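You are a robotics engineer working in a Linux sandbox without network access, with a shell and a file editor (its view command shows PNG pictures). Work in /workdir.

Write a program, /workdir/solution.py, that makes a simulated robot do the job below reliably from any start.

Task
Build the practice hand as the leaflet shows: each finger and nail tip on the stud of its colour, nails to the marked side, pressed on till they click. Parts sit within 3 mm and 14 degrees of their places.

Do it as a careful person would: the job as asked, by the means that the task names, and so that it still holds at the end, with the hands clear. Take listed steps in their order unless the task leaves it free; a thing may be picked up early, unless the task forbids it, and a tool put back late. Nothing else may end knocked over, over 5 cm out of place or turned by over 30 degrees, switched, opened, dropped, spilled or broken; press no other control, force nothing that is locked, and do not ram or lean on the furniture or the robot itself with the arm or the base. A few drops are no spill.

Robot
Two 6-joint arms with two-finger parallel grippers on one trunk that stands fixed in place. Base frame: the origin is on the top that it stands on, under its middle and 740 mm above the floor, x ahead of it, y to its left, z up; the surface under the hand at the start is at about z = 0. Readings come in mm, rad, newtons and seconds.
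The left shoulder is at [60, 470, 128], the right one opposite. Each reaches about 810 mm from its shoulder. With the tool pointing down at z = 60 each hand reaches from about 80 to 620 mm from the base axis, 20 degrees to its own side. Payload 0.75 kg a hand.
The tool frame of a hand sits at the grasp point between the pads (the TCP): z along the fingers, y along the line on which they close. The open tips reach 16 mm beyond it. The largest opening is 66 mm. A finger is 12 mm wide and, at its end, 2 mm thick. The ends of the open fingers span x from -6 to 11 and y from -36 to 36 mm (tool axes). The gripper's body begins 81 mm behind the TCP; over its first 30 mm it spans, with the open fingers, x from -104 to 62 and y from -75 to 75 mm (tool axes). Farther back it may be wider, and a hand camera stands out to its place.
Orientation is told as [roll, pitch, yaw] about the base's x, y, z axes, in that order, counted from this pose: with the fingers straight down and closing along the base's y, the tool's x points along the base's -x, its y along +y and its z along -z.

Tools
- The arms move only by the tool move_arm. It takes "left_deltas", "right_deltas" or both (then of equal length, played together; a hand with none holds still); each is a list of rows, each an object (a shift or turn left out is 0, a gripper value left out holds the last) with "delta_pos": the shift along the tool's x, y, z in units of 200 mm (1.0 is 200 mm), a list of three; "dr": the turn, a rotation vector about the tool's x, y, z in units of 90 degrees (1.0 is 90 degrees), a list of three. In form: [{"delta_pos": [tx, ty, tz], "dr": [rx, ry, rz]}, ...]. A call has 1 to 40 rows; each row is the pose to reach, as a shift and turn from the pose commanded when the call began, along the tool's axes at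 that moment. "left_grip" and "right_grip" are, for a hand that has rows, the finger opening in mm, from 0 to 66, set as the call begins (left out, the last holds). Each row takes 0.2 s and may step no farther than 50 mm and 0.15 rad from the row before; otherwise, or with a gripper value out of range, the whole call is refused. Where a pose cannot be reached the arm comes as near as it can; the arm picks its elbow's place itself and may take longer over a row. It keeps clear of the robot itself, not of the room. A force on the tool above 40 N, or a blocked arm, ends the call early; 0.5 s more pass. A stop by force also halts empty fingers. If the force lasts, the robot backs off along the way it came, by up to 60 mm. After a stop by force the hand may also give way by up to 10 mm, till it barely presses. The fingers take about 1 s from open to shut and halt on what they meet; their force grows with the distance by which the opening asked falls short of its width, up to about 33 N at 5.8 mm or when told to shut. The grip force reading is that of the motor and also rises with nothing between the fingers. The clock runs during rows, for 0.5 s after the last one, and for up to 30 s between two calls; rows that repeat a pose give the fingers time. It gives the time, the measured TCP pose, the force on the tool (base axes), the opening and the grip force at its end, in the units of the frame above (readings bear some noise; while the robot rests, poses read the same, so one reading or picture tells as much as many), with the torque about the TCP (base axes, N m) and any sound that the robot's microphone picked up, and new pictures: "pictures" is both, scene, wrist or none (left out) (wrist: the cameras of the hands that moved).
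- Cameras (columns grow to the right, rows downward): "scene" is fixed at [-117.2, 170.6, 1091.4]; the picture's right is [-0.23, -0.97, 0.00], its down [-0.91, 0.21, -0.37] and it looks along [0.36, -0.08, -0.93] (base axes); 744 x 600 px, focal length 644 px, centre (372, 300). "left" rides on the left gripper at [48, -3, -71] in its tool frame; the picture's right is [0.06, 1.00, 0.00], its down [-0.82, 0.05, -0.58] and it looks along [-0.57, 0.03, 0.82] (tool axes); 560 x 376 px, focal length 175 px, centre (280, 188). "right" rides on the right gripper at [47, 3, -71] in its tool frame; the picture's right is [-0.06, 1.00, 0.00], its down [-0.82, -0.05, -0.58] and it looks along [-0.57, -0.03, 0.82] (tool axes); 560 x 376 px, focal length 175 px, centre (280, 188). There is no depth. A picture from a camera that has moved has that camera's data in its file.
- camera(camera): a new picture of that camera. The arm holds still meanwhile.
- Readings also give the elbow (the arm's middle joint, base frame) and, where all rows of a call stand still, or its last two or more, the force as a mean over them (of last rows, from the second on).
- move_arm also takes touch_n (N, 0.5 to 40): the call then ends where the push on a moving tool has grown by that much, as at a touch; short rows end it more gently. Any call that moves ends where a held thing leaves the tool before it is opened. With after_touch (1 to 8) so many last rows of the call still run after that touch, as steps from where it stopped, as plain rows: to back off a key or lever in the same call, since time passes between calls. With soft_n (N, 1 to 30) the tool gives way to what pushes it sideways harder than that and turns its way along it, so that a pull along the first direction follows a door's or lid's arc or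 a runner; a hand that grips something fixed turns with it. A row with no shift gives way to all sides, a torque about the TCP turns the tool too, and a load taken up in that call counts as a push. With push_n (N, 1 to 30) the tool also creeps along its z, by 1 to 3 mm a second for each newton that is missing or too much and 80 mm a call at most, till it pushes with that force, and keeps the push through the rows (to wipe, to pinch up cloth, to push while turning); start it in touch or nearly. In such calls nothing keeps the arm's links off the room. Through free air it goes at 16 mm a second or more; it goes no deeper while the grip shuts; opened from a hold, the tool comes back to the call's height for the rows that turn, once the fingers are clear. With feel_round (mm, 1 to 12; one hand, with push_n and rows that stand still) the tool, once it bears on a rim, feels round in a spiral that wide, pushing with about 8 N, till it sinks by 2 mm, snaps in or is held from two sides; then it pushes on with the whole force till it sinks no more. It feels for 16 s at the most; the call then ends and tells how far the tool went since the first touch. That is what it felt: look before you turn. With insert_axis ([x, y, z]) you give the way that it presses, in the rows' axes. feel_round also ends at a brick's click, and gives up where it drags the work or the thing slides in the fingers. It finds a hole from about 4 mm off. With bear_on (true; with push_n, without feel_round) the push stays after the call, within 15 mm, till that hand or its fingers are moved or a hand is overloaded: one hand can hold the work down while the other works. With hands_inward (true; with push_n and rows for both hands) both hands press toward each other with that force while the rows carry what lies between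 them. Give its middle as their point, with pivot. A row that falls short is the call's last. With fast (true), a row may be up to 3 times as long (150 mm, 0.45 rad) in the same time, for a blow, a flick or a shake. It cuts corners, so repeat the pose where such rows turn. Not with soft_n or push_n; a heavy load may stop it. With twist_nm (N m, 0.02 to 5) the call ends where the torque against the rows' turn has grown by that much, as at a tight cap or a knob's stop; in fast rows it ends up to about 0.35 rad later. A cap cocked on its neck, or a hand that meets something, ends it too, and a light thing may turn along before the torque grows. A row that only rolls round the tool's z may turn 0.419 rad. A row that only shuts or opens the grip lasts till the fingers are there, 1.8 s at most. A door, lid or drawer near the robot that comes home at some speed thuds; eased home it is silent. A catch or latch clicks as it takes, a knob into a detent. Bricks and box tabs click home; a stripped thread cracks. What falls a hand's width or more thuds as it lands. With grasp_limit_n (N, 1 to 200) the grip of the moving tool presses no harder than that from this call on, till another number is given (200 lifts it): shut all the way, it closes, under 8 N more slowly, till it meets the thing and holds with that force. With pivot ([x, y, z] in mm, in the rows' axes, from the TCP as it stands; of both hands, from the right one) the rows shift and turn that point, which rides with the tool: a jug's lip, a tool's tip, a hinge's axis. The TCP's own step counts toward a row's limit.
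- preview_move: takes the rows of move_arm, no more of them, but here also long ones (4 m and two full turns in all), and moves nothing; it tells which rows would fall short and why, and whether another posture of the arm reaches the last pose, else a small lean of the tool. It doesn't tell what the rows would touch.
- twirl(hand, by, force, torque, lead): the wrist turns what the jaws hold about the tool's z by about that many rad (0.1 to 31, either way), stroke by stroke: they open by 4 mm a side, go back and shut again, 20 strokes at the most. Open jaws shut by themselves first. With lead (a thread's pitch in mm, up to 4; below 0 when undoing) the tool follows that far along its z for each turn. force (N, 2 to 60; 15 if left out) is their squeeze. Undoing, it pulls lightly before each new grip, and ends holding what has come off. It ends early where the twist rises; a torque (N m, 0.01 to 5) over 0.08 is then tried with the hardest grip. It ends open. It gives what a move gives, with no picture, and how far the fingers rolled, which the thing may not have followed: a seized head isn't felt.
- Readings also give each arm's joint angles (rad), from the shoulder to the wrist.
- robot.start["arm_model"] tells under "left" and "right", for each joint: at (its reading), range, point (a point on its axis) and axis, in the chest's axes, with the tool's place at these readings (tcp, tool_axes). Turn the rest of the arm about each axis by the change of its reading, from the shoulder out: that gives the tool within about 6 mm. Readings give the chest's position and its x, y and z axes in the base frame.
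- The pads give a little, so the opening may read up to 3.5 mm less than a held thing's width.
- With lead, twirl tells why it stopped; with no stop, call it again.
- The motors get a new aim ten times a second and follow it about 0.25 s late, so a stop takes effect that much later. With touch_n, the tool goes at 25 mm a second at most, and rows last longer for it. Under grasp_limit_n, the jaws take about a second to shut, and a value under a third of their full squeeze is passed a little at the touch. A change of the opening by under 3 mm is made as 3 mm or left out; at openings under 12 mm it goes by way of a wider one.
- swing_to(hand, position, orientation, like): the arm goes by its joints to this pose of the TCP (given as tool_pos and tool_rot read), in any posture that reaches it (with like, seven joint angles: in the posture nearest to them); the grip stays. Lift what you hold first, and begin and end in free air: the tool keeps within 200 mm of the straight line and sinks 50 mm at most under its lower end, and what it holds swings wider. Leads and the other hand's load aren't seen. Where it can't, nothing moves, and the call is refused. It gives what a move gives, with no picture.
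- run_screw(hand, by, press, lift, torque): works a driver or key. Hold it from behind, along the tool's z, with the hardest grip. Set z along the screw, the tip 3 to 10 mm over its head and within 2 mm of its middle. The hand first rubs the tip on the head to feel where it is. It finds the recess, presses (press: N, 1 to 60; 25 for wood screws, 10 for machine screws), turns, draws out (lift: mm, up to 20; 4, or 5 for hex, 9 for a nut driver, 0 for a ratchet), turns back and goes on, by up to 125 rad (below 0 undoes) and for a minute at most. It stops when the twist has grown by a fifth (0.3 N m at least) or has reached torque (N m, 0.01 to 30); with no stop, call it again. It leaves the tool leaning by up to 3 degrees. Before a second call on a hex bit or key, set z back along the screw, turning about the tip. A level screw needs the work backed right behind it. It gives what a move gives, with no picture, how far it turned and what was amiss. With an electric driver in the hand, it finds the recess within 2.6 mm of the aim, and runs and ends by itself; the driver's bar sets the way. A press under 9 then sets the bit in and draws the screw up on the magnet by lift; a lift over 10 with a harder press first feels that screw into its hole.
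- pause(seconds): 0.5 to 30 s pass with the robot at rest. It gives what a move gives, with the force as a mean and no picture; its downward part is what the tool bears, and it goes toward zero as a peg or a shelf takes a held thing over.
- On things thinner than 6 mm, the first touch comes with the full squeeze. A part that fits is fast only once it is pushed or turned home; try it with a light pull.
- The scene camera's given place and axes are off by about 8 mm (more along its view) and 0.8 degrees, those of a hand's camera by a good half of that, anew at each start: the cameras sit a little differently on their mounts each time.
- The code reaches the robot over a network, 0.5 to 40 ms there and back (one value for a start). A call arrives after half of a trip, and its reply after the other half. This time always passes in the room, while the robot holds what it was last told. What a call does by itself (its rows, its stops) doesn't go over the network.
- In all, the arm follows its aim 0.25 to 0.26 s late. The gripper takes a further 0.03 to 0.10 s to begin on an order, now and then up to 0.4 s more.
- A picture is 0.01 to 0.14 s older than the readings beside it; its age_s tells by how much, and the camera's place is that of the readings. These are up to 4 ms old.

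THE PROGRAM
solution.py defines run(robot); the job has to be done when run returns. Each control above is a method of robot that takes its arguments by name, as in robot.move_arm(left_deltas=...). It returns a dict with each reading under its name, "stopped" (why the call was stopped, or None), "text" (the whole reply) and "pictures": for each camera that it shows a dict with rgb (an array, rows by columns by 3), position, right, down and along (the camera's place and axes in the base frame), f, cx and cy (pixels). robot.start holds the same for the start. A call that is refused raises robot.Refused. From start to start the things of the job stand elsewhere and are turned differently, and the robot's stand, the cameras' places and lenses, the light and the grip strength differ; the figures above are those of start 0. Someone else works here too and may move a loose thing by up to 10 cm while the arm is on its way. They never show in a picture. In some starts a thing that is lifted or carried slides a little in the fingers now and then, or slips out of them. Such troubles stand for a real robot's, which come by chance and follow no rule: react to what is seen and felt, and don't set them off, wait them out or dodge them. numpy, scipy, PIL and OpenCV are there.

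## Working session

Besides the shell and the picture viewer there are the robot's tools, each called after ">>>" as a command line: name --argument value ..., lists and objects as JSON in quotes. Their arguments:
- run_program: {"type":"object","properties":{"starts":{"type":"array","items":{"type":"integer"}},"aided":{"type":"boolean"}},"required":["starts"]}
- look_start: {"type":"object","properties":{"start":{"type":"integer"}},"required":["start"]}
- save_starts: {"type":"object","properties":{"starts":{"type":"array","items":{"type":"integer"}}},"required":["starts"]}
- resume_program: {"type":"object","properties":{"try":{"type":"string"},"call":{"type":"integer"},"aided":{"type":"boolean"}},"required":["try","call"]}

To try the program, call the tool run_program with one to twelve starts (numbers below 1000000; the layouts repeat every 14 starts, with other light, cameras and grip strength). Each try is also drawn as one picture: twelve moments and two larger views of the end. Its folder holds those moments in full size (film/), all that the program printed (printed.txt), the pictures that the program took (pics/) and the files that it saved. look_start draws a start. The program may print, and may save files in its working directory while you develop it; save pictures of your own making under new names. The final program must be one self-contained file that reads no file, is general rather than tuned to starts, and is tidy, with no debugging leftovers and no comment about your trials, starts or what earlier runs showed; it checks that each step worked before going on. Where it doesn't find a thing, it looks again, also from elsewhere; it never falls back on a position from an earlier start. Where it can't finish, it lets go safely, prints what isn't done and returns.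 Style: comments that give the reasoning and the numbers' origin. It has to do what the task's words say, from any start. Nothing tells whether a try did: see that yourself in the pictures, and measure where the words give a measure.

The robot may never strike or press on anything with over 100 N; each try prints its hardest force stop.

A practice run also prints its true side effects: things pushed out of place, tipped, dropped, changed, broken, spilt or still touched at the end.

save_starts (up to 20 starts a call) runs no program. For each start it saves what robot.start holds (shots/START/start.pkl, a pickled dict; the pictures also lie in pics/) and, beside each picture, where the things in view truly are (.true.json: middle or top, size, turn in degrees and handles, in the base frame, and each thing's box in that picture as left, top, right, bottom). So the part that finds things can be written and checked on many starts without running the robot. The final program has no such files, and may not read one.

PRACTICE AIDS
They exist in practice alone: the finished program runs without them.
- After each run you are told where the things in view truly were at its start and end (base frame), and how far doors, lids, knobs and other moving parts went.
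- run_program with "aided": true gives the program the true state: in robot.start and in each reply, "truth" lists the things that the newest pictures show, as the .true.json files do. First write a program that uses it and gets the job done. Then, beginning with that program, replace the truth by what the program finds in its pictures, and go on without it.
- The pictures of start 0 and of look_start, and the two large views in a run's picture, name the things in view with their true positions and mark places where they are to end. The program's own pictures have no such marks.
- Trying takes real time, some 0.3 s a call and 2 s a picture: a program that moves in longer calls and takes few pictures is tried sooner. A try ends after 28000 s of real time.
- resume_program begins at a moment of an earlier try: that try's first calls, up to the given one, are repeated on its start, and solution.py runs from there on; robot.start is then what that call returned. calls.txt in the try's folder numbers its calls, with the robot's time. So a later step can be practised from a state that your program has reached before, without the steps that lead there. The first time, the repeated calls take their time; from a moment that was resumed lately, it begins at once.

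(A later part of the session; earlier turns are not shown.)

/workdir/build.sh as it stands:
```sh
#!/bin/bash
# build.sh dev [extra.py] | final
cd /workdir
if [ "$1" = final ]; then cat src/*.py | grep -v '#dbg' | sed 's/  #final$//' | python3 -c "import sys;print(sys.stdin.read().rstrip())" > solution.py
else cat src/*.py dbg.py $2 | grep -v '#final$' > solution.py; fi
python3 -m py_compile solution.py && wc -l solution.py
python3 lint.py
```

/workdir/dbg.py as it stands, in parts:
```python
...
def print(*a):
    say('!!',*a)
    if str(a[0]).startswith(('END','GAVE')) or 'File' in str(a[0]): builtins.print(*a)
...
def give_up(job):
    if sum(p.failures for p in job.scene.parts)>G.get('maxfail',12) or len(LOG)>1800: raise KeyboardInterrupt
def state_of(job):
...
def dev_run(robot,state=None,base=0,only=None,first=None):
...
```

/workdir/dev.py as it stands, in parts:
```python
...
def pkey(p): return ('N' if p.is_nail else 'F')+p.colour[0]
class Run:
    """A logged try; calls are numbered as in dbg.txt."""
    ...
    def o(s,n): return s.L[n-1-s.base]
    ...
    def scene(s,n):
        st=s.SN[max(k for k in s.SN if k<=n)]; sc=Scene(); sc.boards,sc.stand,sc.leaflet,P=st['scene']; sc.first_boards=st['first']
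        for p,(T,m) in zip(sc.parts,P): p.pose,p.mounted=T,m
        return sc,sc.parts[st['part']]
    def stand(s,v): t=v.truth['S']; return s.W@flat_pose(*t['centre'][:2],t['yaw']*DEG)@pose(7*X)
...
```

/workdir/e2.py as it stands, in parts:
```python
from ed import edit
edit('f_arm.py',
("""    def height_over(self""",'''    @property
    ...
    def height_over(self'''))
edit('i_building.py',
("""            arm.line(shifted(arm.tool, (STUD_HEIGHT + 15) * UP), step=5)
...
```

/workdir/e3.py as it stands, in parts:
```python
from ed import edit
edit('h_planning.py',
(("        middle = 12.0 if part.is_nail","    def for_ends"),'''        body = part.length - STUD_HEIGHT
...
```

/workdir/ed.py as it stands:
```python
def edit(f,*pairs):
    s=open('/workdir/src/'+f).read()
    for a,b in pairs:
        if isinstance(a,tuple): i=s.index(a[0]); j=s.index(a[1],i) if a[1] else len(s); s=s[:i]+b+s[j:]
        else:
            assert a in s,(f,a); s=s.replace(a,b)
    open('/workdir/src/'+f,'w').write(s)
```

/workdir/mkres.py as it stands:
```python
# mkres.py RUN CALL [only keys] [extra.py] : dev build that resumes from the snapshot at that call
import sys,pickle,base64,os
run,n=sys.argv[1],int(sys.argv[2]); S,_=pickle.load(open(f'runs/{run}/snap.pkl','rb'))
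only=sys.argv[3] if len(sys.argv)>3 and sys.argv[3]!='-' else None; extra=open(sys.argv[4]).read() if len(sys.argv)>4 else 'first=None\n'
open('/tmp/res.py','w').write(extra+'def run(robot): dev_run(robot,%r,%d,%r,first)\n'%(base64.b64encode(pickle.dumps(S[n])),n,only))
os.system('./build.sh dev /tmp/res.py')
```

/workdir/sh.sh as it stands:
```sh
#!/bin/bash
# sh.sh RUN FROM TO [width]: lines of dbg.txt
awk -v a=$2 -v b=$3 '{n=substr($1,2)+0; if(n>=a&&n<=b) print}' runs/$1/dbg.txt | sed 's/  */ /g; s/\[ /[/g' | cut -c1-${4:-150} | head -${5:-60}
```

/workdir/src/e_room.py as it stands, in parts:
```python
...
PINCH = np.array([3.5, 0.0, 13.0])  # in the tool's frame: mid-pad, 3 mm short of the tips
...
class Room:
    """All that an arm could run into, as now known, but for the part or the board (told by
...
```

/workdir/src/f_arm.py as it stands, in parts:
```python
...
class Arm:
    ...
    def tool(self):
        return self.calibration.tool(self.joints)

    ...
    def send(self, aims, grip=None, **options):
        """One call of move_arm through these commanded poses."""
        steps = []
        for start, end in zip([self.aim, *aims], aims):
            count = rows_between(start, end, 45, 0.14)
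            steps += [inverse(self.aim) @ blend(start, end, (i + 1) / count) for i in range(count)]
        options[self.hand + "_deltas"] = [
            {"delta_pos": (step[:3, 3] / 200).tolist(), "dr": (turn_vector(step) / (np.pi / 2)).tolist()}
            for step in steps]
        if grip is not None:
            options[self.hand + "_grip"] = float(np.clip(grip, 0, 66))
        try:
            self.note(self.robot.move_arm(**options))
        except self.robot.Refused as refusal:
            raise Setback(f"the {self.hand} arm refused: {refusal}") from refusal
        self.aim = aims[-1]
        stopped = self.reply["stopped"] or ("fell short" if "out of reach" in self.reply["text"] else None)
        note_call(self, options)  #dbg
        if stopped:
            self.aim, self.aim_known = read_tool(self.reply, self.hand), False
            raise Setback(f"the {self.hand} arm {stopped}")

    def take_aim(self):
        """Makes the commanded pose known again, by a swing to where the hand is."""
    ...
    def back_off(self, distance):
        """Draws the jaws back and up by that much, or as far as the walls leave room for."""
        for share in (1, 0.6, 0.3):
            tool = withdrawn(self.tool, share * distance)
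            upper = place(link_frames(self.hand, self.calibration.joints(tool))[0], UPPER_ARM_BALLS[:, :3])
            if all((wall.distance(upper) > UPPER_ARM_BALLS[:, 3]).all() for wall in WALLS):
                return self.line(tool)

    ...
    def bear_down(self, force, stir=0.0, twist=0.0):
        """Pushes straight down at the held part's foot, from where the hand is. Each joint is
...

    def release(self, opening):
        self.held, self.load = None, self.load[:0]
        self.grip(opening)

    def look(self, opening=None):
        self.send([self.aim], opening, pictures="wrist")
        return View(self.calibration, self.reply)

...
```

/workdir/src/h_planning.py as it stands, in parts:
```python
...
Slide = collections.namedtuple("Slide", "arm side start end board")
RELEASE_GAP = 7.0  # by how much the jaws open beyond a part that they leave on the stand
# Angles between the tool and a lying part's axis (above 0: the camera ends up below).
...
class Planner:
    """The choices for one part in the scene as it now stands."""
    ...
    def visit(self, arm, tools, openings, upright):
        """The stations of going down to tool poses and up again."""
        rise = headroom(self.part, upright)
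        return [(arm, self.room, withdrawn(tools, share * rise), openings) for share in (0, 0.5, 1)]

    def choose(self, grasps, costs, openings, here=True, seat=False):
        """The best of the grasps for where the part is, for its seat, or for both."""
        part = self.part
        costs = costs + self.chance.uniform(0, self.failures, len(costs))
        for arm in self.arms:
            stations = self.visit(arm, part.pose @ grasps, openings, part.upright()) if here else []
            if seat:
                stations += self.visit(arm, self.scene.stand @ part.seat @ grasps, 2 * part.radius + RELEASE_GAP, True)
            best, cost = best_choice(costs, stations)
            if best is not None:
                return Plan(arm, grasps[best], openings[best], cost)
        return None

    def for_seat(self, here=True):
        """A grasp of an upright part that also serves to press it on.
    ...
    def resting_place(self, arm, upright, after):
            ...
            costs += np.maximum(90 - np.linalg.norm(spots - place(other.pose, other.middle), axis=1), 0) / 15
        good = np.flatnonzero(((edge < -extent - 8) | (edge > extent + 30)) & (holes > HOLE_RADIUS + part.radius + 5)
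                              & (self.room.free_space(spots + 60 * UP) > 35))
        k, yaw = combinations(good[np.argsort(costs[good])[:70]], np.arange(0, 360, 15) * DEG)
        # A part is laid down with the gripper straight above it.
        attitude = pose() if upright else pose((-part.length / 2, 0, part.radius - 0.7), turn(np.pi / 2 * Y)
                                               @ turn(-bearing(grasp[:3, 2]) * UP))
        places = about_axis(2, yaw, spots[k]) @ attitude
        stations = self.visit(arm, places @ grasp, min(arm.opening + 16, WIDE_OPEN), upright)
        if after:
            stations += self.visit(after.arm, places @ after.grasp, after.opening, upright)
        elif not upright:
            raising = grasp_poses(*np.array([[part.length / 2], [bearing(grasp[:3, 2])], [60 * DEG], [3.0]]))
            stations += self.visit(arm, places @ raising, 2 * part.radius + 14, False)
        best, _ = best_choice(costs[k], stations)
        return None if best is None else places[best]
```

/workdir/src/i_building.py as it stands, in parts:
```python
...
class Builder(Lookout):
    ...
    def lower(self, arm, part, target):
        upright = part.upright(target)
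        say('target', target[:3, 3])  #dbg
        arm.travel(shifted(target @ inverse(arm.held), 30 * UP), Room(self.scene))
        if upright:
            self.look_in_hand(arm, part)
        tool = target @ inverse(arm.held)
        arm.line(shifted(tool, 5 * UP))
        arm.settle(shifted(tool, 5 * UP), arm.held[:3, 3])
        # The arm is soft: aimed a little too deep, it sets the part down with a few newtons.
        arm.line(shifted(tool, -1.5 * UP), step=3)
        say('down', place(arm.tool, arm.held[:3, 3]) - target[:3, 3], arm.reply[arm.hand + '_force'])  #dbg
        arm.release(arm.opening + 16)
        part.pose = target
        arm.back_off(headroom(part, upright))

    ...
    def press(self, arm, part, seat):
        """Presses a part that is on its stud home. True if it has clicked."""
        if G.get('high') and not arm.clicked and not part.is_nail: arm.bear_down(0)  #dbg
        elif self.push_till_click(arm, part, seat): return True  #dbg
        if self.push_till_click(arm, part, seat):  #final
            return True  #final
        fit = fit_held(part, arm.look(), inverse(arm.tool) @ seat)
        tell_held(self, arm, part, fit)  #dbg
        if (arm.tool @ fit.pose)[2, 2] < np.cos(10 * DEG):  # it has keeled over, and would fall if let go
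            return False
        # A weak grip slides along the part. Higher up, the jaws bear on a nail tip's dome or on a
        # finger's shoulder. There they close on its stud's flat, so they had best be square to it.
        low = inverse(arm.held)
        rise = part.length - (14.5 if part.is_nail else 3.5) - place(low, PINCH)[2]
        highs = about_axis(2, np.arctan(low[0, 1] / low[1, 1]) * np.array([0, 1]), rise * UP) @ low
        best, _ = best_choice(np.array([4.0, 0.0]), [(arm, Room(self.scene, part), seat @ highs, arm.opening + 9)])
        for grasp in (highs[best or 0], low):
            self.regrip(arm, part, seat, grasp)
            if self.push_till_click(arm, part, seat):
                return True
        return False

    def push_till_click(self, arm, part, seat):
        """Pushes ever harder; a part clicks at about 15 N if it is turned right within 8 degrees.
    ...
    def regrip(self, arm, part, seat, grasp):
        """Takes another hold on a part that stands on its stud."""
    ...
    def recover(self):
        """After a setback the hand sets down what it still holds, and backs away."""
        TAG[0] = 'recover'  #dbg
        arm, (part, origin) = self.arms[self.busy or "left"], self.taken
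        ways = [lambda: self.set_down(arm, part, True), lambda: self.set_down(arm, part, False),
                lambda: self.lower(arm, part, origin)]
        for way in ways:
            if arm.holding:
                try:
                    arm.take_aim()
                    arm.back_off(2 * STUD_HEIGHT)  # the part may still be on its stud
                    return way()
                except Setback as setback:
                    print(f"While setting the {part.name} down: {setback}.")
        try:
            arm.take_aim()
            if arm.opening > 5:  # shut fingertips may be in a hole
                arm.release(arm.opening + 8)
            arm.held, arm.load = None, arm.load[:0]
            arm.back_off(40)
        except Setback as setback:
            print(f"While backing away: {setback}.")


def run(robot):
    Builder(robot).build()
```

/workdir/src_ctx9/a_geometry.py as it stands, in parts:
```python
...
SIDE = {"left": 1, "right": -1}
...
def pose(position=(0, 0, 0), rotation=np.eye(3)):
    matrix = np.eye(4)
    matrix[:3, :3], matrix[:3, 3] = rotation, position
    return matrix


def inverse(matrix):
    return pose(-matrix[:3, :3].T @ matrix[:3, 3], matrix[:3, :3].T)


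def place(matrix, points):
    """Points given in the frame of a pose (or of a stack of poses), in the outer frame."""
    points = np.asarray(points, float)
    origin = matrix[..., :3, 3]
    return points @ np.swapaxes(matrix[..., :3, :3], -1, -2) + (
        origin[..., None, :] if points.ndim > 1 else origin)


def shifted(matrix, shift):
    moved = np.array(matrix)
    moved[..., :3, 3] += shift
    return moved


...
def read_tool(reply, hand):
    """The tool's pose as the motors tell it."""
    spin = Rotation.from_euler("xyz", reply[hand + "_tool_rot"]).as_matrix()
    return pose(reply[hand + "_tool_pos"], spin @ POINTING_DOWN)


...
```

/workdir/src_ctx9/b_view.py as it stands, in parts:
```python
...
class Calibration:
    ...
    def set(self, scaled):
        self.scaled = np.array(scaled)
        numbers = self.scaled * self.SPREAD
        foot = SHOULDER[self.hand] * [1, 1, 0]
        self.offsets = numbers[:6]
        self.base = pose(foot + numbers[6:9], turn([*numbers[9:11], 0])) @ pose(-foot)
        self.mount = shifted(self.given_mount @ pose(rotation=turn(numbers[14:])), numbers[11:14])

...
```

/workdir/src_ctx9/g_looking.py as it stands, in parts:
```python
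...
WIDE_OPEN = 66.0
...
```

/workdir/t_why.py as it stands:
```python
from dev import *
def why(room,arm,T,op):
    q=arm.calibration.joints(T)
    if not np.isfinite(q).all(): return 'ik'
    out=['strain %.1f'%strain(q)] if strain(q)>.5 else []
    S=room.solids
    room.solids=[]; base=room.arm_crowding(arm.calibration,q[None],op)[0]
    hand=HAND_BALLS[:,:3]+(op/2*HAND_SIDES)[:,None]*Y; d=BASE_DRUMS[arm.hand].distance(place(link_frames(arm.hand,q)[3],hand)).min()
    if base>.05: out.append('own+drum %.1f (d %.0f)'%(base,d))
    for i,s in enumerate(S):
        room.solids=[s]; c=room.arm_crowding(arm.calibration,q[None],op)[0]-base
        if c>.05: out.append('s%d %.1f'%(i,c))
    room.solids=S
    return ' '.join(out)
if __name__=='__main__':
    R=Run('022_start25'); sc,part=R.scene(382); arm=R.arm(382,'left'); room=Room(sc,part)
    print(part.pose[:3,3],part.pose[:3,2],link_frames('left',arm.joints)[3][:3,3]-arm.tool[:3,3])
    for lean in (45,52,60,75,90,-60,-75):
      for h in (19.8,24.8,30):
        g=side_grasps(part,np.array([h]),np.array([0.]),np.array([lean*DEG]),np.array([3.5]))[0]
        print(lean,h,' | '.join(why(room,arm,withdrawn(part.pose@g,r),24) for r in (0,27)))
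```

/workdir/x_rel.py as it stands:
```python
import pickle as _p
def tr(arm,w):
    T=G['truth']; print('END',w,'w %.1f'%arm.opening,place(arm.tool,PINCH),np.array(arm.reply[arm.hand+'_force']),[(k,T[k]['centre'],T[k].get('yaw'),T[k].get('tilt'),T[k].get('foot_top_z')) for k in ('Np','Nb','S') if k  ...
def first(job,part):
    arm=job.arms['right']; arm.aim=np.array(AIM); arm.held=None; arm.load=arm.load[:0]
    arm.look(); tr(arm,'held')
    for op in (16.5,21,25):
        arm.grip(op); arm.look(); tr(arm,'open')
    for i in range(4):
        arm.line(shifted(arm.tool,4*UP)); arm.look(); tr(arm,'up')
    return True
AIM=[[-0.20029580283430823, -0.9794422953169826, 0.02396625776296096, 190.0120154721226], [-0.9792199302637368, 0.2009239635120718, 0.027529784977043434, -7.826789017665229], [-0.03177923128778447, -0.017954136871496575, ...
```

View /workdir/v/a.png

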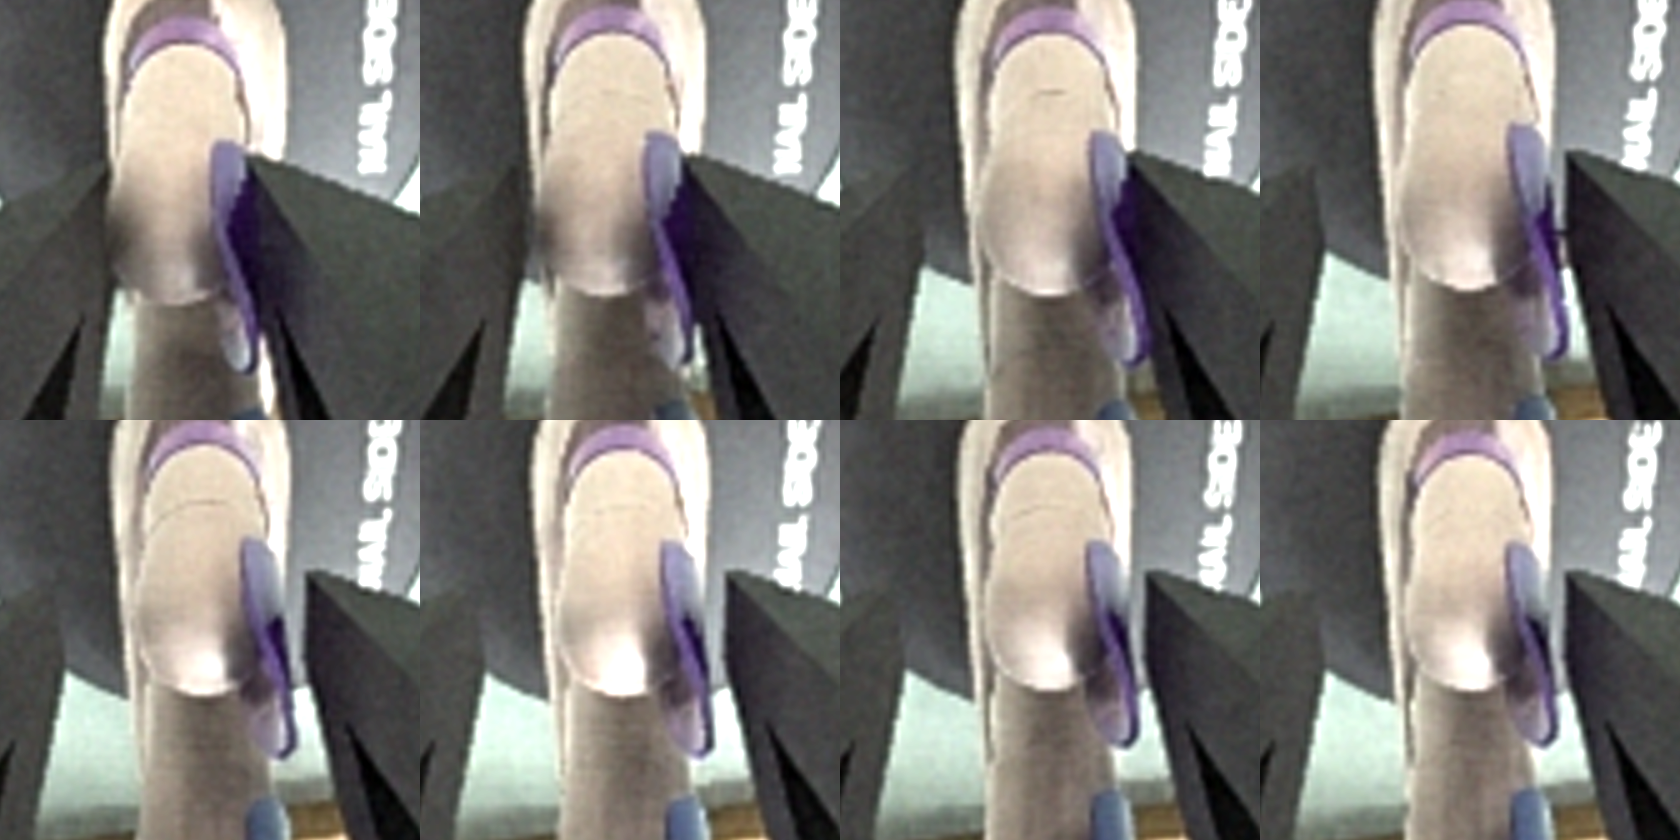

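```bash
cd /workdir && python3 - <<'E'
s=open('x_rel.py').read(); aim=s[s.index('AIM='):]
open('x_rel.py','w').write('''
def tr(arm,w):
    T=G['truth']; print('END',w,'w %.1f'%arm.opening,place(arm.tool,PINCH),T['Np']['centre'],T['Np']['tilt'],T['Np']['foot_top_z'][0],'S',T['S']['centre'][:2],T['S']['yaw'],arm.reply.get('heard') or '')
def first(job,part):
    arm=job.arms['right']; arm.aim=np.array(AIM); grasp=inverse(arm.held); seat=arm.tool@arm.held
    arm.look(); tr(arm,'held')
    for k,op in enumerate((32,21,32,21,32,21)):
        p0=np.array(G['truth']['Np']['centre'])
        arm.release(op); tr(arm,'open'); arm.back_off(30); tr(arm,'up')
        seat=shifted(seat,(np.array(G['truth']['Np']['centre'])-p0)*[1,1,0])
        job.regrip(arm,part,seat,grasp); arm.bear_down(16); tr(arm,'pushed'); arm.bear_down(0)
    for i in range(3):
        arm.bear_down(-3-3*i); tr(arm,'pull %.1f'%arm.reply['right_force'][2])
    return True
'''+aim)
E
python3 mkres.py 023_start49 764 - x_rel.py
```

```text
2345 solution.py
```

>>> resume_program --try "023_start49" --call 777 --aided true

```text
start 49: the program ran to its end; ended at 1377 s after 57 calls; force stops 0; side effects: hand tip little is still touched; picture: runs/025_start49/film.png
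truly, at the start (base frame, mm): practice hand stand middle [199.0, 26.0, 57.0], turned -103.0 degrees; practice thumb middle [112.0, 202.0, 35.0], turned -94.0 degrees; nail tip middle [303.0, -284.0, 8.0], turned -5.0 degrees; yellow banded finger middle [264.0, 325.0, 8.0], turned 89.0 degrees; nail tip middle [268.0, -112.0, 7.0], turned 79.0 degrees; green banded finger middle [242.0, 273.0, 47.0], turned -114.0 degrees; nail tip middle [27.0, -211.0, 8.0], turned 158.0 degrees; blue banded finger middle [24.0, 196.0, 8.0], turned -19.0 degrees; nail tip middle [181.0, -340.0, 8.0], turned -81.0 degrees; purple banded finger middle [128.0, 336.0, 7.0], turned 95.0 degrees; nail tip middle [162.0, -177.0, 33.0], turned -65.0 degrees; towel middle [420.0, 779.0, 20.0], its own corners [[342.0, 677.0, 22.0], [396.0, 792.0, 2.0], [340.0, 905.0, 8.0], [535.0, 748.0, 3.0]], 36% lying open; practice hand parts board middle [159.0, 238.0, 10.0], turned -94.0 degrees; practice hand parts board middle [165.0, -217.0, 10.0], turned -90.0 degrees; tray middle [170.0, 767.0, 11.0], turned -90.0 degrees
truly, at the end (base frame, mm): practice hand stand middle [196.0, 24.0, 57.0], turned -107.0 degrees; practice thumb middle [213.0, 80.0, 90.0], turned -109.0 degrees; nail tip middle [212.0, 80.0, 121.0], turned -105.0 degrees; nail tip middle [204.0, 51.0, 167.0], turned -107.0 degrees; nail tip middle [197.0, 29.0, 177.0], turned -104.0 degrees; blue banded finger middle [190.0, 7.0, 134.0], turned -109.0 degrees; nail tip middle [190.0, 7.0, 171.0], turned -106.0 degrees; purple banded finger middle [184.0, -15.0, 127.0], turned -108.0 degrees; nail tip middle [184.0, -15.0, 159.0], turned -105.0 degrees; practice hand parts board middle [157.0, -224.0, 10.0], turned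 -95.0 degrees; practice hand parts board middle [175.0, 213.0, 10.0], turned -95.0 degrees; practice hand leaflet middle [482.0, -5.0, 133.0], turned -74.0 degrees
END held w 13.2 [193.9 -16.7 149.1] [190.0, -15.0, 156.0] 3 138.0 S [199.0, 26.0] -103.0 
END open w 32.2 [194.9 -17.9 149.2] [185.0, -15.0, 156.0] 2 138.0 S [196.0, 25.0] -106.0 
END up w 32.2 [194.9 -19.3 175.1] [185.0, -15.0, 156.0] 2 138.0 S [196.0, 25.0] -106.0 
END pushed w 13.2 [188.8 -17.1 147.8] [184.0, -16.0, 155.0] 1 138.0 S [196.0, 25.0] -106.0 
END open w 21.3 [188.6 -17.6 148. ] [184.0, -15.0, 156.0] 0 138.0 S [196.0, 25.0] -106.0 
END up w 21.3 [188.1 -18.9 173.2] [184.0, -15.0, 156.0] 0 138.0 S [196.0, 25.0] -106.0 
END pushed w 13.2 [188.8 -16.2 147.6] [184.0, -15.0, 155.0] 1 138.0 S [196.0, 25.0] -106.0 
END open w 32.2 [188.6 -16.6 147.8] [184.0, -15.0, 156.0] 0 138.0 S [196.0, 25.0] -106.0 
END up w 32.2 [188.9 -16.4 177.8] [184.0, -15.0, 156.0] 0 138.0 S [196.0, 25.0] -106.0 
END pushed w 13.4 [189.2 -16.  148.6] [184.0, -16.0, 155.0] 2 138.0 S [196.0, 25.0] -106.0 
END open w 21.3 [189.8 -15.4 148.8] [184.0, -15.0, 156.0] 1 138.0 S [196.0, 24.0] -107.0 
END up w 21.3 [189.6 -15.4 181.1] [184.0, -15.0, 156.0] 1 138.0 S [196.0, 24.0] -107.0 
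END pushed w 13.2 [188.7 -15.3 148.2] [184.0, -16.0, 155.0] 1 138.0 S [196.0, 24.0] -107.0 
END open w 32.2 [188.2 -16.5 148.8] [184.0, -16.0, 156.0] 1 138.0 S [196.0, 24.0] -107.0 
END up w 32.2 [187.4 -18.1 175.8] [184.0, -16.0, 156.0] 1 138.0 S [196.0, 24.0] -107.0 
END pushed w 13.4 [188.6 -15.3 148.7] [184.0, -16.0, 155.0] 2 138.0 S [196.0, 24.0] -107.0 
END open w 21.3 [189.6 -17.3 148.9] [184.0, -16.0, 156.0] 2 138.0 S [196.0, 24.0] -107.0 
END up w 21.3 [189.8 -18.7 177.4] [184.0, -16.0, 156.0] 2 138.0 S [196.0, 24.0] -107.0 
END pushed w 13.2 [188.8 -13.7 148.4] [184.0, -16.0, 155.0] 1 138.0 S [196.0, 24.0] -107.0 
END pull -4.7 w 13.2 [188.8 -13.6 148.9] [184.0, -16.0, 156.0] 1 138.0 S [196.0, 24.0] -107.0 
END pull -6.6 w 13.2 [189.  -13.3 149.7] [184.0, -16.0, 157.0] 1 139.0 S [196.0, 24.0] -107.0 
END pull -8.9 w 13.2 [189.3 -12.9 152. ] [184.0, -15.0, 159.0] 1 141.0 S [196.0, 24.0] -107.0 
END calls 57 real 97 cpu 1 mounted 9 failures 0
```

```bash
cd /workdir && ./sh.sh 023_start46 398 430 150 22; echo ...; ./sh.sh 023_start46 640 668 150 18; echo ...; ./sh.sh 023_start49 650 676 150 18; echo ...; ./sh.sh 023_start52 615 640 150 18
```

```text
#400 inspect Nr 1.01 [205. -260. 36.] tilt 0 ERR [0.2 -0.8 -0.5] tilt 0 yaw -1
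#400 plan right lean -6 pinch [0. 0. 11.] open+14 roll 0
#405 hover 0.6 [1.1 1.2 0. ]
#405 hover Nr 1.01 [206. -259. 36.] tilt 0 ERR [1.3 0.4 -0.5] tilt 0 yaw -1
#412 down [0.2 -0.9 0.5] [1.8, -0.4, 3.0]
#413 at grasp [0.3 0.1 0.6] [-0.2, 0.2, -0.6]
#414 width 17.2 12.5 19
#415 == mount Nr
#419 held 0.90 w 17.2 foot [0.4 -0. -1.5] turn [0. 3.7 -0. ] [-1.7 0.1 1. ] tilt 4 yaw -1
#421 held 0.90 w 17.2 foot [-0.3 -0.1 -1.6] turn [0. 1.9 -0. ] [-1.6 0.1 0.4] tilt 1 yaw -1
#421 stand 0.71 moved [1.6 0.2 0. ] 0.1 [171.9 24.1 0. ] -71.9 ERR [0.1 -0.3 0. ] 0.0
#421 seat [-0.2 0.1 -0. ]
#421 !! The red nail tip: the hand has no room at its stud.
#422 target [268. -200. 20.]
#425 held 0.37 w 17.2 foot [-0.9 0.1 0.5] turn [0. 0.1 -0. ] [-0.8 -1.4 -1.2] tilt -1 yaw -1
#425 slip taken over
...
#640 inspect Nb 0.76 [196. -323. 7.] tilt 93 ERR [-0.1 -1.2 0.4] tilt -6
#640 move Nb 4.6 False
#640 plan right lean -90 pinch [-1. 0.3 18.5] open+35 roll 3
#644 hover 0.92 [0.2 0.1 0. ]
#644 hover Nb 0.76 [196. -323. 7.] tilt 93 ERR [0. -1. 0.4] tilt -6
#651 down [0.5 0.8 1.3] [0.3, -0.4, 1.4]
#655 at grasp [-0.3 0.4 0.5] [-1.4, -1.2, 0.1]
#656 >> right stopped in row 1 : the held thing left the tool
#656 !! The blue nail tip: the right arm stopped in row 1 (right hand): the held thing left the tool; the commanded pose is now the measured one.
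#659 == inspect Nb
#664 inspect Nb 0.81 [202. -317. 8.] tilt 90 ERR [-0.1 -0.3 -0.2] tilt -0
#664 move Nb 7.8 False
#664 eased 4.7
#664 slide [165.4 -180. 18.7] [155.9 -158.8 18.7]
...
#652 inspect Nb 0.84 [180. -343. 8.] tilt 90 ERR [-0.6 -2.4 -0.3] tilt 0
#652 move Nb 5.1 False
#652 plan right lean -90 pinch [1.9 0.6 18.5] open+35 roll 0
#656 hover 0.86 [0.5 0.1 0. ]
#656 hover Nb 0.84 [180. -343. 8.] tilt 90 ERR [-0.1 -2.3 -0.3] tilt 0
#663 down [0.1 0.6 2. ] [0.7, -0.1, 1.7]
#664 at grasp [0. 0.2 0.3] [0.0, 1.0, 2.0]
#665 >> right stopped in row 1 : the held thing left the tool
#665 !! The blue nail tip: the right arm stopped in row 1 (right hand): the held thing left the tool; the commanded pose is now the measured one.
#668 == inspect Nb
#673 inspect Nb 0.85 [173. -342. 8.] tilt 90 ERR [0.1 -2.5 -0.3] tilt 0
#673 move Nb 5.2 False
#673 plan right lean -90 pinch [1.9 0.6 18.5] open+35 roll -0
...
#620 inspect Ng 0.90 [123. -327. 9.] tilt 87 ERR [-1.2 -1.6 0.2] tilt 1
#620 move Ng 5.1 False
#620 plan right lean -90 pinch [1.5 -1.3 20. ] open+37 roll 3
#624 hover 1.07 [1.7 0.9 0. ]
#624 hover Ng 0.90 [125. -326. 9.] tilt 87 ERR [0.5 -0.7 0.2] tilt 1
#627 down [0.5 -0. 0.3] [0.5, 0.3, 1.7]
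#627 at grasp [0.5 -0. 0.3] [0.5, 0.3, 1.7]
#628 width 39.5 22 42
#629 target [226.8 -183.3 27.8]
#630 >> right heard: thud | stopped in row 14 : the held thing left the tool
#630 !! The green nail tip: the right arm stopped in row 14 (right hand): the held thing left the tool; the commanded pose is now the measured one.
#632 !! While setting the green nail tip down: there is no place to set it down.
#633 == inspect Ng
```

```bash
cd /workdir && export OMP_NUM_THREADS=1 OPENBLAS_NUM_THREADS=1 && cat > t_c46.py <<'E'
from t_why import *
R=Run('023_start46'); sc,part=R.scene(415); arm=R.arm(421,'right'); held=R.o(421)['held']; room=Room(sc,part); T=sc.stand@part.seat@inverse(held)
g=inverse(held); print('skew',np.degrees(np.arctan(g[0,1]/g[1,1])),place(g,PINCH),R.o(415)['held']-held)
for op in (17.2,25,34): print(op,why(room,arm,T,op))
for i,s in enumerate(room.solids): print(i,s.frame[:3,3].round(0),s.half) if i>11 and i<30 else 0
E
python3 t_c46.py | head -30
```

```text
skew 11.680736097128976 [ 0.32 -0.07 11.26] [[0. 0. 0. 0.]
 [0. 0. 0. 0.]
 [0. 0. 0. 0.]
 [0. 0. 0. 0.]]
17.2 strain 0.6 s17 3.6
25 strain 0.6 s17 0.5
34 strain 0.6
12 [171.  26.  86.] [47.  13.  17.5]
13 [168. 230.  10.] [120.  85.  10.]
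14 [ 165. -219.   10.] [120.  85.  10.]
15 [151.  87.  85.] [ 9.5 15. ]
16 [151.  87.  90.] [ 3.4 20. ]
17 [161.  58. 126.] [ 8. 22.]
18 [161.  58. 131.] [ 3.4 27. ]
19 [168.  36. 130.] [ 8.5 26.5]
20 [168.  36. 135.] [ 3.4 31.5]
21 [175.  15. 128.] [ 8. 24.]
22 [175.  15. 133.] [ 3.4 29. ]
23 [182.  -7. 121.] [ 7. 17.]
24 [182.  -7. 126.] [ 3.4 22. ]
25 [132. -98.   7.] [ 7.5 19. ]
26 [ 222. -124.    8.] [ 8. 20.]
27 [ 197. -322.    7.] [ 7.5 18.5]
28 [ 120. -322.    6.] [ 6.5 17.5]
```

```bash
cd /workdir && export OMP_NUM_THREADS=1 OPENBLAS_NUM_THREADS=1 && cat > e4.py <<'E'
from ed import edit
edit('h_planning.py',
("RELEASE_GAP = 7.0  # by how much the jaws open beyond a part that they leave on the stand",
 "RELEASE_GAP = 16.0  # how far the jaws open beyond a part; a nail's shell can cling to one for 5 mm"),
("""                stations += self.visit(arm, self.scene.stand @ part.seat @ grasps, 2 * part.radius + RELEASE_GAP, True)
""","""                home = self.scene.stand @ part.seat @ grasps
                stations += [(arm, self.room, home, 2 * part.radius - 1),
                             *self.visit(arm, home, 2 * part.radius + RELEASE_GAP, True)]
"""),
("min(arm.opening + 16, WIDE_OPEN)","min(arm.opening + RELEASE_GAP, WIDE_OPEN)"))
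edit('i_building.py',("arm.release(arm.opening + 16)","arm.release(arm.opening + RELEASE_GAP)"),
("""            arm.held, arm.load = None, arm.load[:0]
""","""            arm.forget_load()
"""),
("seat @ highs, arm.opening + 9)","seat @ highs, arm.opening)"))
edit('f_arm.py',
("""    def release(self, opening):
        self.held, self.load = None, self.load[:0]
""","""    def forget_load(self):
        self.held, self.load = None, self.load[:0]

    def release(self, opening):
        self.forget_load()
"""),
("""            self.aim, self.aim_known = read_tool(self.reply, self.hand), False
            raise""","""            self.aim, self.aim_known = read_tool(self.reply, self.hand), False
            if "left the tool" in stopped:
                self.forget_load()
            raise"""))
E
python3 e4.py; ./build.sh dev; cat > t_seat.py <<'E'
from dev import *
import os
seen=set()
for d in sorted(glob.glob('runs/02[0-3]_*'))[::-1]:
    lay=int(d.split('start')[1])%14
    if lay in seen or not os.path.exists(d+'/snap.pkl'): continue
    R=Run(d[5:])
    if not R.SN: continue
    seen.add(lay); n=min(R.SN); sc,_=R.scene(n); arms=[R.arm(n,h) for h in SIDE]; out=[]
    for p in sc.parts:
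        if p.pose is None: p.pose=pose((200,200*(1-2*p.is_nail),0))
        pl=Planner(sc,p,arms).for_seat(here=False); g=pl and pl.grasp
        out.append('%s %s'%(pkey(p),'NONE' if pl is None else '%s%.1f s%.0f l%.0f'%(pl.arm.hand[0],pl.cost,np.degrees(np.arctan(g[0,1]/g[1,1])),np.degrees(np.arcsin(np.hypot(*g[:2,2]))))))
        p.pose=None; p.mounted=True
    print(lay,'; '.join(out),flush=True)
E
python3 t_seat.py
```

```text
2336 solution.py
10 Fr l1.0 s0 l6; Fy l1.0 s0 l6; Fg l1.0 s0 l6; Fb l1.1 s0 l0; Fp l1.1 s0 l0; Nr r1.0 s0 l6; Ny r1.0 s0 l6; Ng r1.0 s0 l6; Nb r1.2 s0 l6; Np r1.5 s0 l0
9 Fr l1.0 s0 l6; Fy l1.0 s0 l6; Fg l1.0 s0 l6; Fb l1.1 s0 l0; Fp l1.1 s0 l0; Nr r1.0 s0 l6; Ny r1.1 s0 l6; Ng r1.3 s0 l6; Nb r1.3 s0 l6; Np r1.2 s0 l0
7 Fr l1.0 s0 l6; Fy l1.0 s0 l6; Fg l1.0 s0 l6; Fb l1.1 s0 l0; Fp l1.1 s0 l0; Nr r1.4 s0 l12; Ny r1.2 s0 l12; Ng r1.1 s0 l6; Nb r1.1 s0 l6; Np r1.2 s0 l12
4 Fr l1.0 s0 l6; Fy l1.0 s0 l6; Fg l1.0 s0 l6; Fb l1.1 s0 l0; Fp l1.1 s0 l0; Nr r1.3 s0 l12; Ny r1.2 s0 l12; Ng r1.1 s0 l6; Nb r1.1 s0 l6; Np r1.1 s0 l0
1 Fr l1.1 s0 l6; Fy l1.0 s0 l6; Fg l1.0 s0 l6; Fb l1.1 s0 l0; Fp l1.1 s0 l0; Nr r1.0 s0 l6; Ny r1.0 s0 l6; Ng r1.0 s0 l6; Nb r1.1 s0 l6; Np r1.1 s0 l0
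0 Fr l1.5 s0 l6; Fy l1.0 s0 l6; Fg l1.0 s0 l6; Fb l1.2 s0 l12; Fp l1.2 s0 l12; Nr r1.0 s0 l6; Ny r1.0 s0 l6; Ng r1.1 s0 l6; Nb r2.1 s0 l6; Np r4.0 s0 l12
6 Fr l1.0 s0 l6; Fy l1.0 s0 l6; Fg l1.0 s0 l6; Fb l1.1 s0 l0; Fp l1.1 s0 l0; Nr r1.2 s0 l12; Ny r1.2 s0 l12; Ng r1.0 s0 l6; Nb r1.1 s0 l6; Np r1.2 s0 l12
3 Fr l1.0 s0 l6; Fy l1.0 s0 l6; Fg l1.0 s0 l6; Fb l1.1 s0 l0; Fp l1.1 s0 l0; Nr r2.6 s0 l24; Ny r2.1 s0 l18; Ng r1.8 s0 l18; Nb r1.2 s0 l12; Np r1.2 s0 l12
11 Fr l1.0 s0 l6; Fy l1.0 s0 l6; Fg l1.0 s0 l6; Fb l1.1 s0 l0; Fp l1.1 s0 l0; Nr r1.0 s0 l6; Ny r1.0 s0 l6; Ng r1.0 s0 l6; Nb r1.5 s0 l6; Np r3.7 s0 l12
8 Fr l1.0 s0 l6; Fy l1.0 s0 l6; Fg l1.0 s0 l6; Fb l1.1 s0 l0; Fp l1.1 s0 l0; Nr r1.0 s0 l6; Ny r1.0 s0 l6; Ng r1.0 s0 l6; Nb r1.1 s0 l6; Np r1.2 s0 l12
5 Fr l2.2 s0 l6; Fy l1.1 s0 l6; Fg l1.0 s0 l6; Fb l1.2 s0 l12; Fp l1.2 s0 l12; Nr r1.0 s0 l6; Ny r1.0 s0 l6; Ng r1.0 s0 l6; Nb r1.1 s0 l0; Np r1.1 s0 l0
2 Fr l1.0 s0 l6; Fy l1.0 s0 l6; Fg l1.0 s0 l6; Fb l1.4 s0 l6; Fp l2.2 s0 l6; Nr r1.0 s0 l6; Ny r1.0 s0 l6; Ng r1.0 s0 l6; Nb r1.1 s0 l6; Np r1.2 s0 l12
12 Fr l1.0 s0 l6; Fy l1.0 s0 l6; Fg l1.0 s0 l6; Fb l1.1 s0 l0; Fp l1.1 s0 l0; Nr r1.0 s0 l6; Ny r1.1 s0 l6; Ng r1.1 s0 l6; Nb l1.1 s0 l6; Np r1.1 s0 l0
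13 Fr l1.0 s0 l6; Fy l1.0 s0 l6; Fg l1.0 s0 l6; Fb l1.3 s0 l0; Fp l1.5 s0 l0; Nr r1.2 s0 l12; Ny r1.2 s0 l12; Ng r1.0 s0 l6; Nb r1.1 s0 l6; Np r1.2 s0 l12
```

```bash
cd /workdir && grep -h -B1 -A2 'regrip w' runs/023_start{46,52}/dbg.txt | grep -E 'regrip|pushed' | sed 's/  */ /g; s/\[ /[/g; s/F \[.*\] t=[0-9]*//' | cut -c1-120 | head -24; grep -h 'regrip w' runs/022_start*/dbg.txt | sed 's/  */ /g; s/\[ /[/g; s/F \[.*\] t=[0-9]*//' | awk '{print $3,$(NF-4),$NF}' | tr '\n' ';'
```

```text
#113 regrip w=4.6 [0.8 -0.6 1.5] [-0.1 -0.2 -0.1]  TRUE [0.7 -0.4 2. ] tilt 0 yaw -2
#114 pushed 16 [0.5 -0.4 0.7] [-0. -0.2 -0.1]  TRUE [-0.3 -0.1 1. ] tilt 1 yaw -2
#237 regrip w=4.6 [0.2 0.4 0.5] [0.1 -0.1 -0.1]  TRUE [0.3 0.9 2. ] tilt 1 yaw 0
#238 pushed 16 [-0.2 -0.8 -1.2] [-0. 0.2 -0.1]  TRUE [-0. -0. 0.] tilt 0 yaw 0
#274 regrip w=5.0 [-0.5 -0.1 0.7] [-0.1 -0.1 0.1]  TRUE [-0.2 1.6 1.5] tilt 1 yaw 0
#275 pushed 16 [-0.7 -0.5 -0.9] [-0.1 -0. -0. ]  TRUE [-0.6 0.7 0.5] tilt 1 yaw 0
#345 regrip w=5.0 [-0.4 -0.9 0.3] [-0.1 -0.1 -0.5]  TRUE [-0.5 0.1 1. ] tilt 0 yaw 0
#346 pushed 16 [-0.3 -0.9 -0.9] [-0.1 -0.2 -0.5]  TRUE [-0.5 0.1 0. ] tilt 0 yaw 0
#388 regrip w=5.0 [-0.9 -0.1 1.1] [0. -0.1 -0.2]  TRUE [-0.1 0.5 2. ] tilt 1 yaw 0
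#389 pushed 16 [-0.9 -0.5 -0.7] [0. -0.1 -0.2]  TRUE [-0.1 0.5 0. ] tilt 1 yaw 0
#111 regrip w=5.0 [1.7 -0.7 -0.9] [-0.2 -0.5 0. ]  TRUE [0.5 0.5 1. ] tilt 1 yaw 0
#112 pushed 16 [1.6 -0.4 -2.2] [-0.1 -0.4 0. ]  TRUE [0.5 0.5 0. ] tilt 0 yaw 0
#196 regrip w=14.5 [0. 0.3 -2.1] [-0. 0. -0.]  TRUE [0.6 0.5 2. ] tilt 1 yaw -13
#197 pushed 16 [2.4 0.2 -3.5] [-0.2 -0.5 -0.1]  TRUE [2. 0.4 1. ] tilt 3 yaw -15
#198 pushed 22 [3. 0.2 -3.8] [-0.3 -0.6 -0.2]  TRUE [2. 0.4 1. ] tilt 4 yaw -15
#283 regrip w=5.0 [0.2 -0.4 -0.4] [-0.3 -0.2 0.3]  TRUE [1. 1. 1.5] tilt 1 yaw 0
#284 pushed 16 [-0.4 -1.3 -1.9] [-0.2 -0.3 0.4]  TRUE [0.3 0.3 0.5] tilt 0 yaw 0
#362 regrip w=4.8 [0.4 0.2 2.1] [0. -0. -0.]  TRUE [0.7 0.8 2. ] tilt 1 yaw 2
#363 pushed 16 [2.1 -1.6 0.3] [-0.5 -0.6 0. ]  TRUE [1.3 0. 0. ] tilt 2 yaw 0
#456 regrip w=5.0 [-0.7 -0.3 0.7] [0.1 0. 0. ]  TRUE [1. -0.1 2. ] tilt 1 yaw 0
#457 pushed 16 [-0.6 -1. -1.1] [-0.1 -0.2 -0.1]  TRUE [0.3 -0.8 0. ] tilt 0 yaw 0
w=4.8 ] 0;w=5.0 ] -2;w=4.8 1.5] 2;w=4.8 ] 2;w=4.8 ] 0;w=17.6 ] 2;w=14.8 ] 0;w=15.0 ] 0;w=5.0 1.] -6;w=5.0 ] 0;w=5.0 ] 0;w=5.0 ] 2;w=16.8 ] 0;w=14.6 ] -2;w=14.1 5.5] 4;w=13.0 5.5] 2;w=5.1 ] 13;w=5.1 ] 0;w=5.1 1.5] 0;w=5.1 ] 0;w=5.1 ] 0;w=15.0 ] 0;w=14.7 ] 0;w=15.6 ] 6;w=4.8 ] 0;w=4.8 ] 0;w=4.8 1.5] 0;w=4.8 ] -2;w=4.8 ] 0;w=16.9 ] -2;w=14.5 ] -2;w=15.4 ] 4;w=14.3 6.5] -2;w=14.3 1.5] 0;
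```

```bash
cd /workdir && cat > e5.py <<'E'
from ed import edit
edit('i_building.py',("(14.5 if part.is_nail else 3.5)","(14.5 if part.is_nail else 2.5)"),
("""        if G.get('high') and not arm.clicked and not part.is_nail: arm.bear_down(0)  #dbg
        elif self.push_till_click(arm, part, seat): return True  #dbg
        if self.push_till_click(arm, part, seat):  #final
            return True  #final
""","""        if self.push_till_click(arm, part, seat):
            return True
"""))
s=open('dbg.py').read(); s=s[:s.index('def run(robot)')]+'def run(robot): dev_run(robot)\n'; s=s.replace("G.get('maxfail',12)","G.get('maxfail',25)"); open('dbg.py','w').write(s)
E
python3 e5.py; ./build.sh dev
```

```text
2335 solution.py
```

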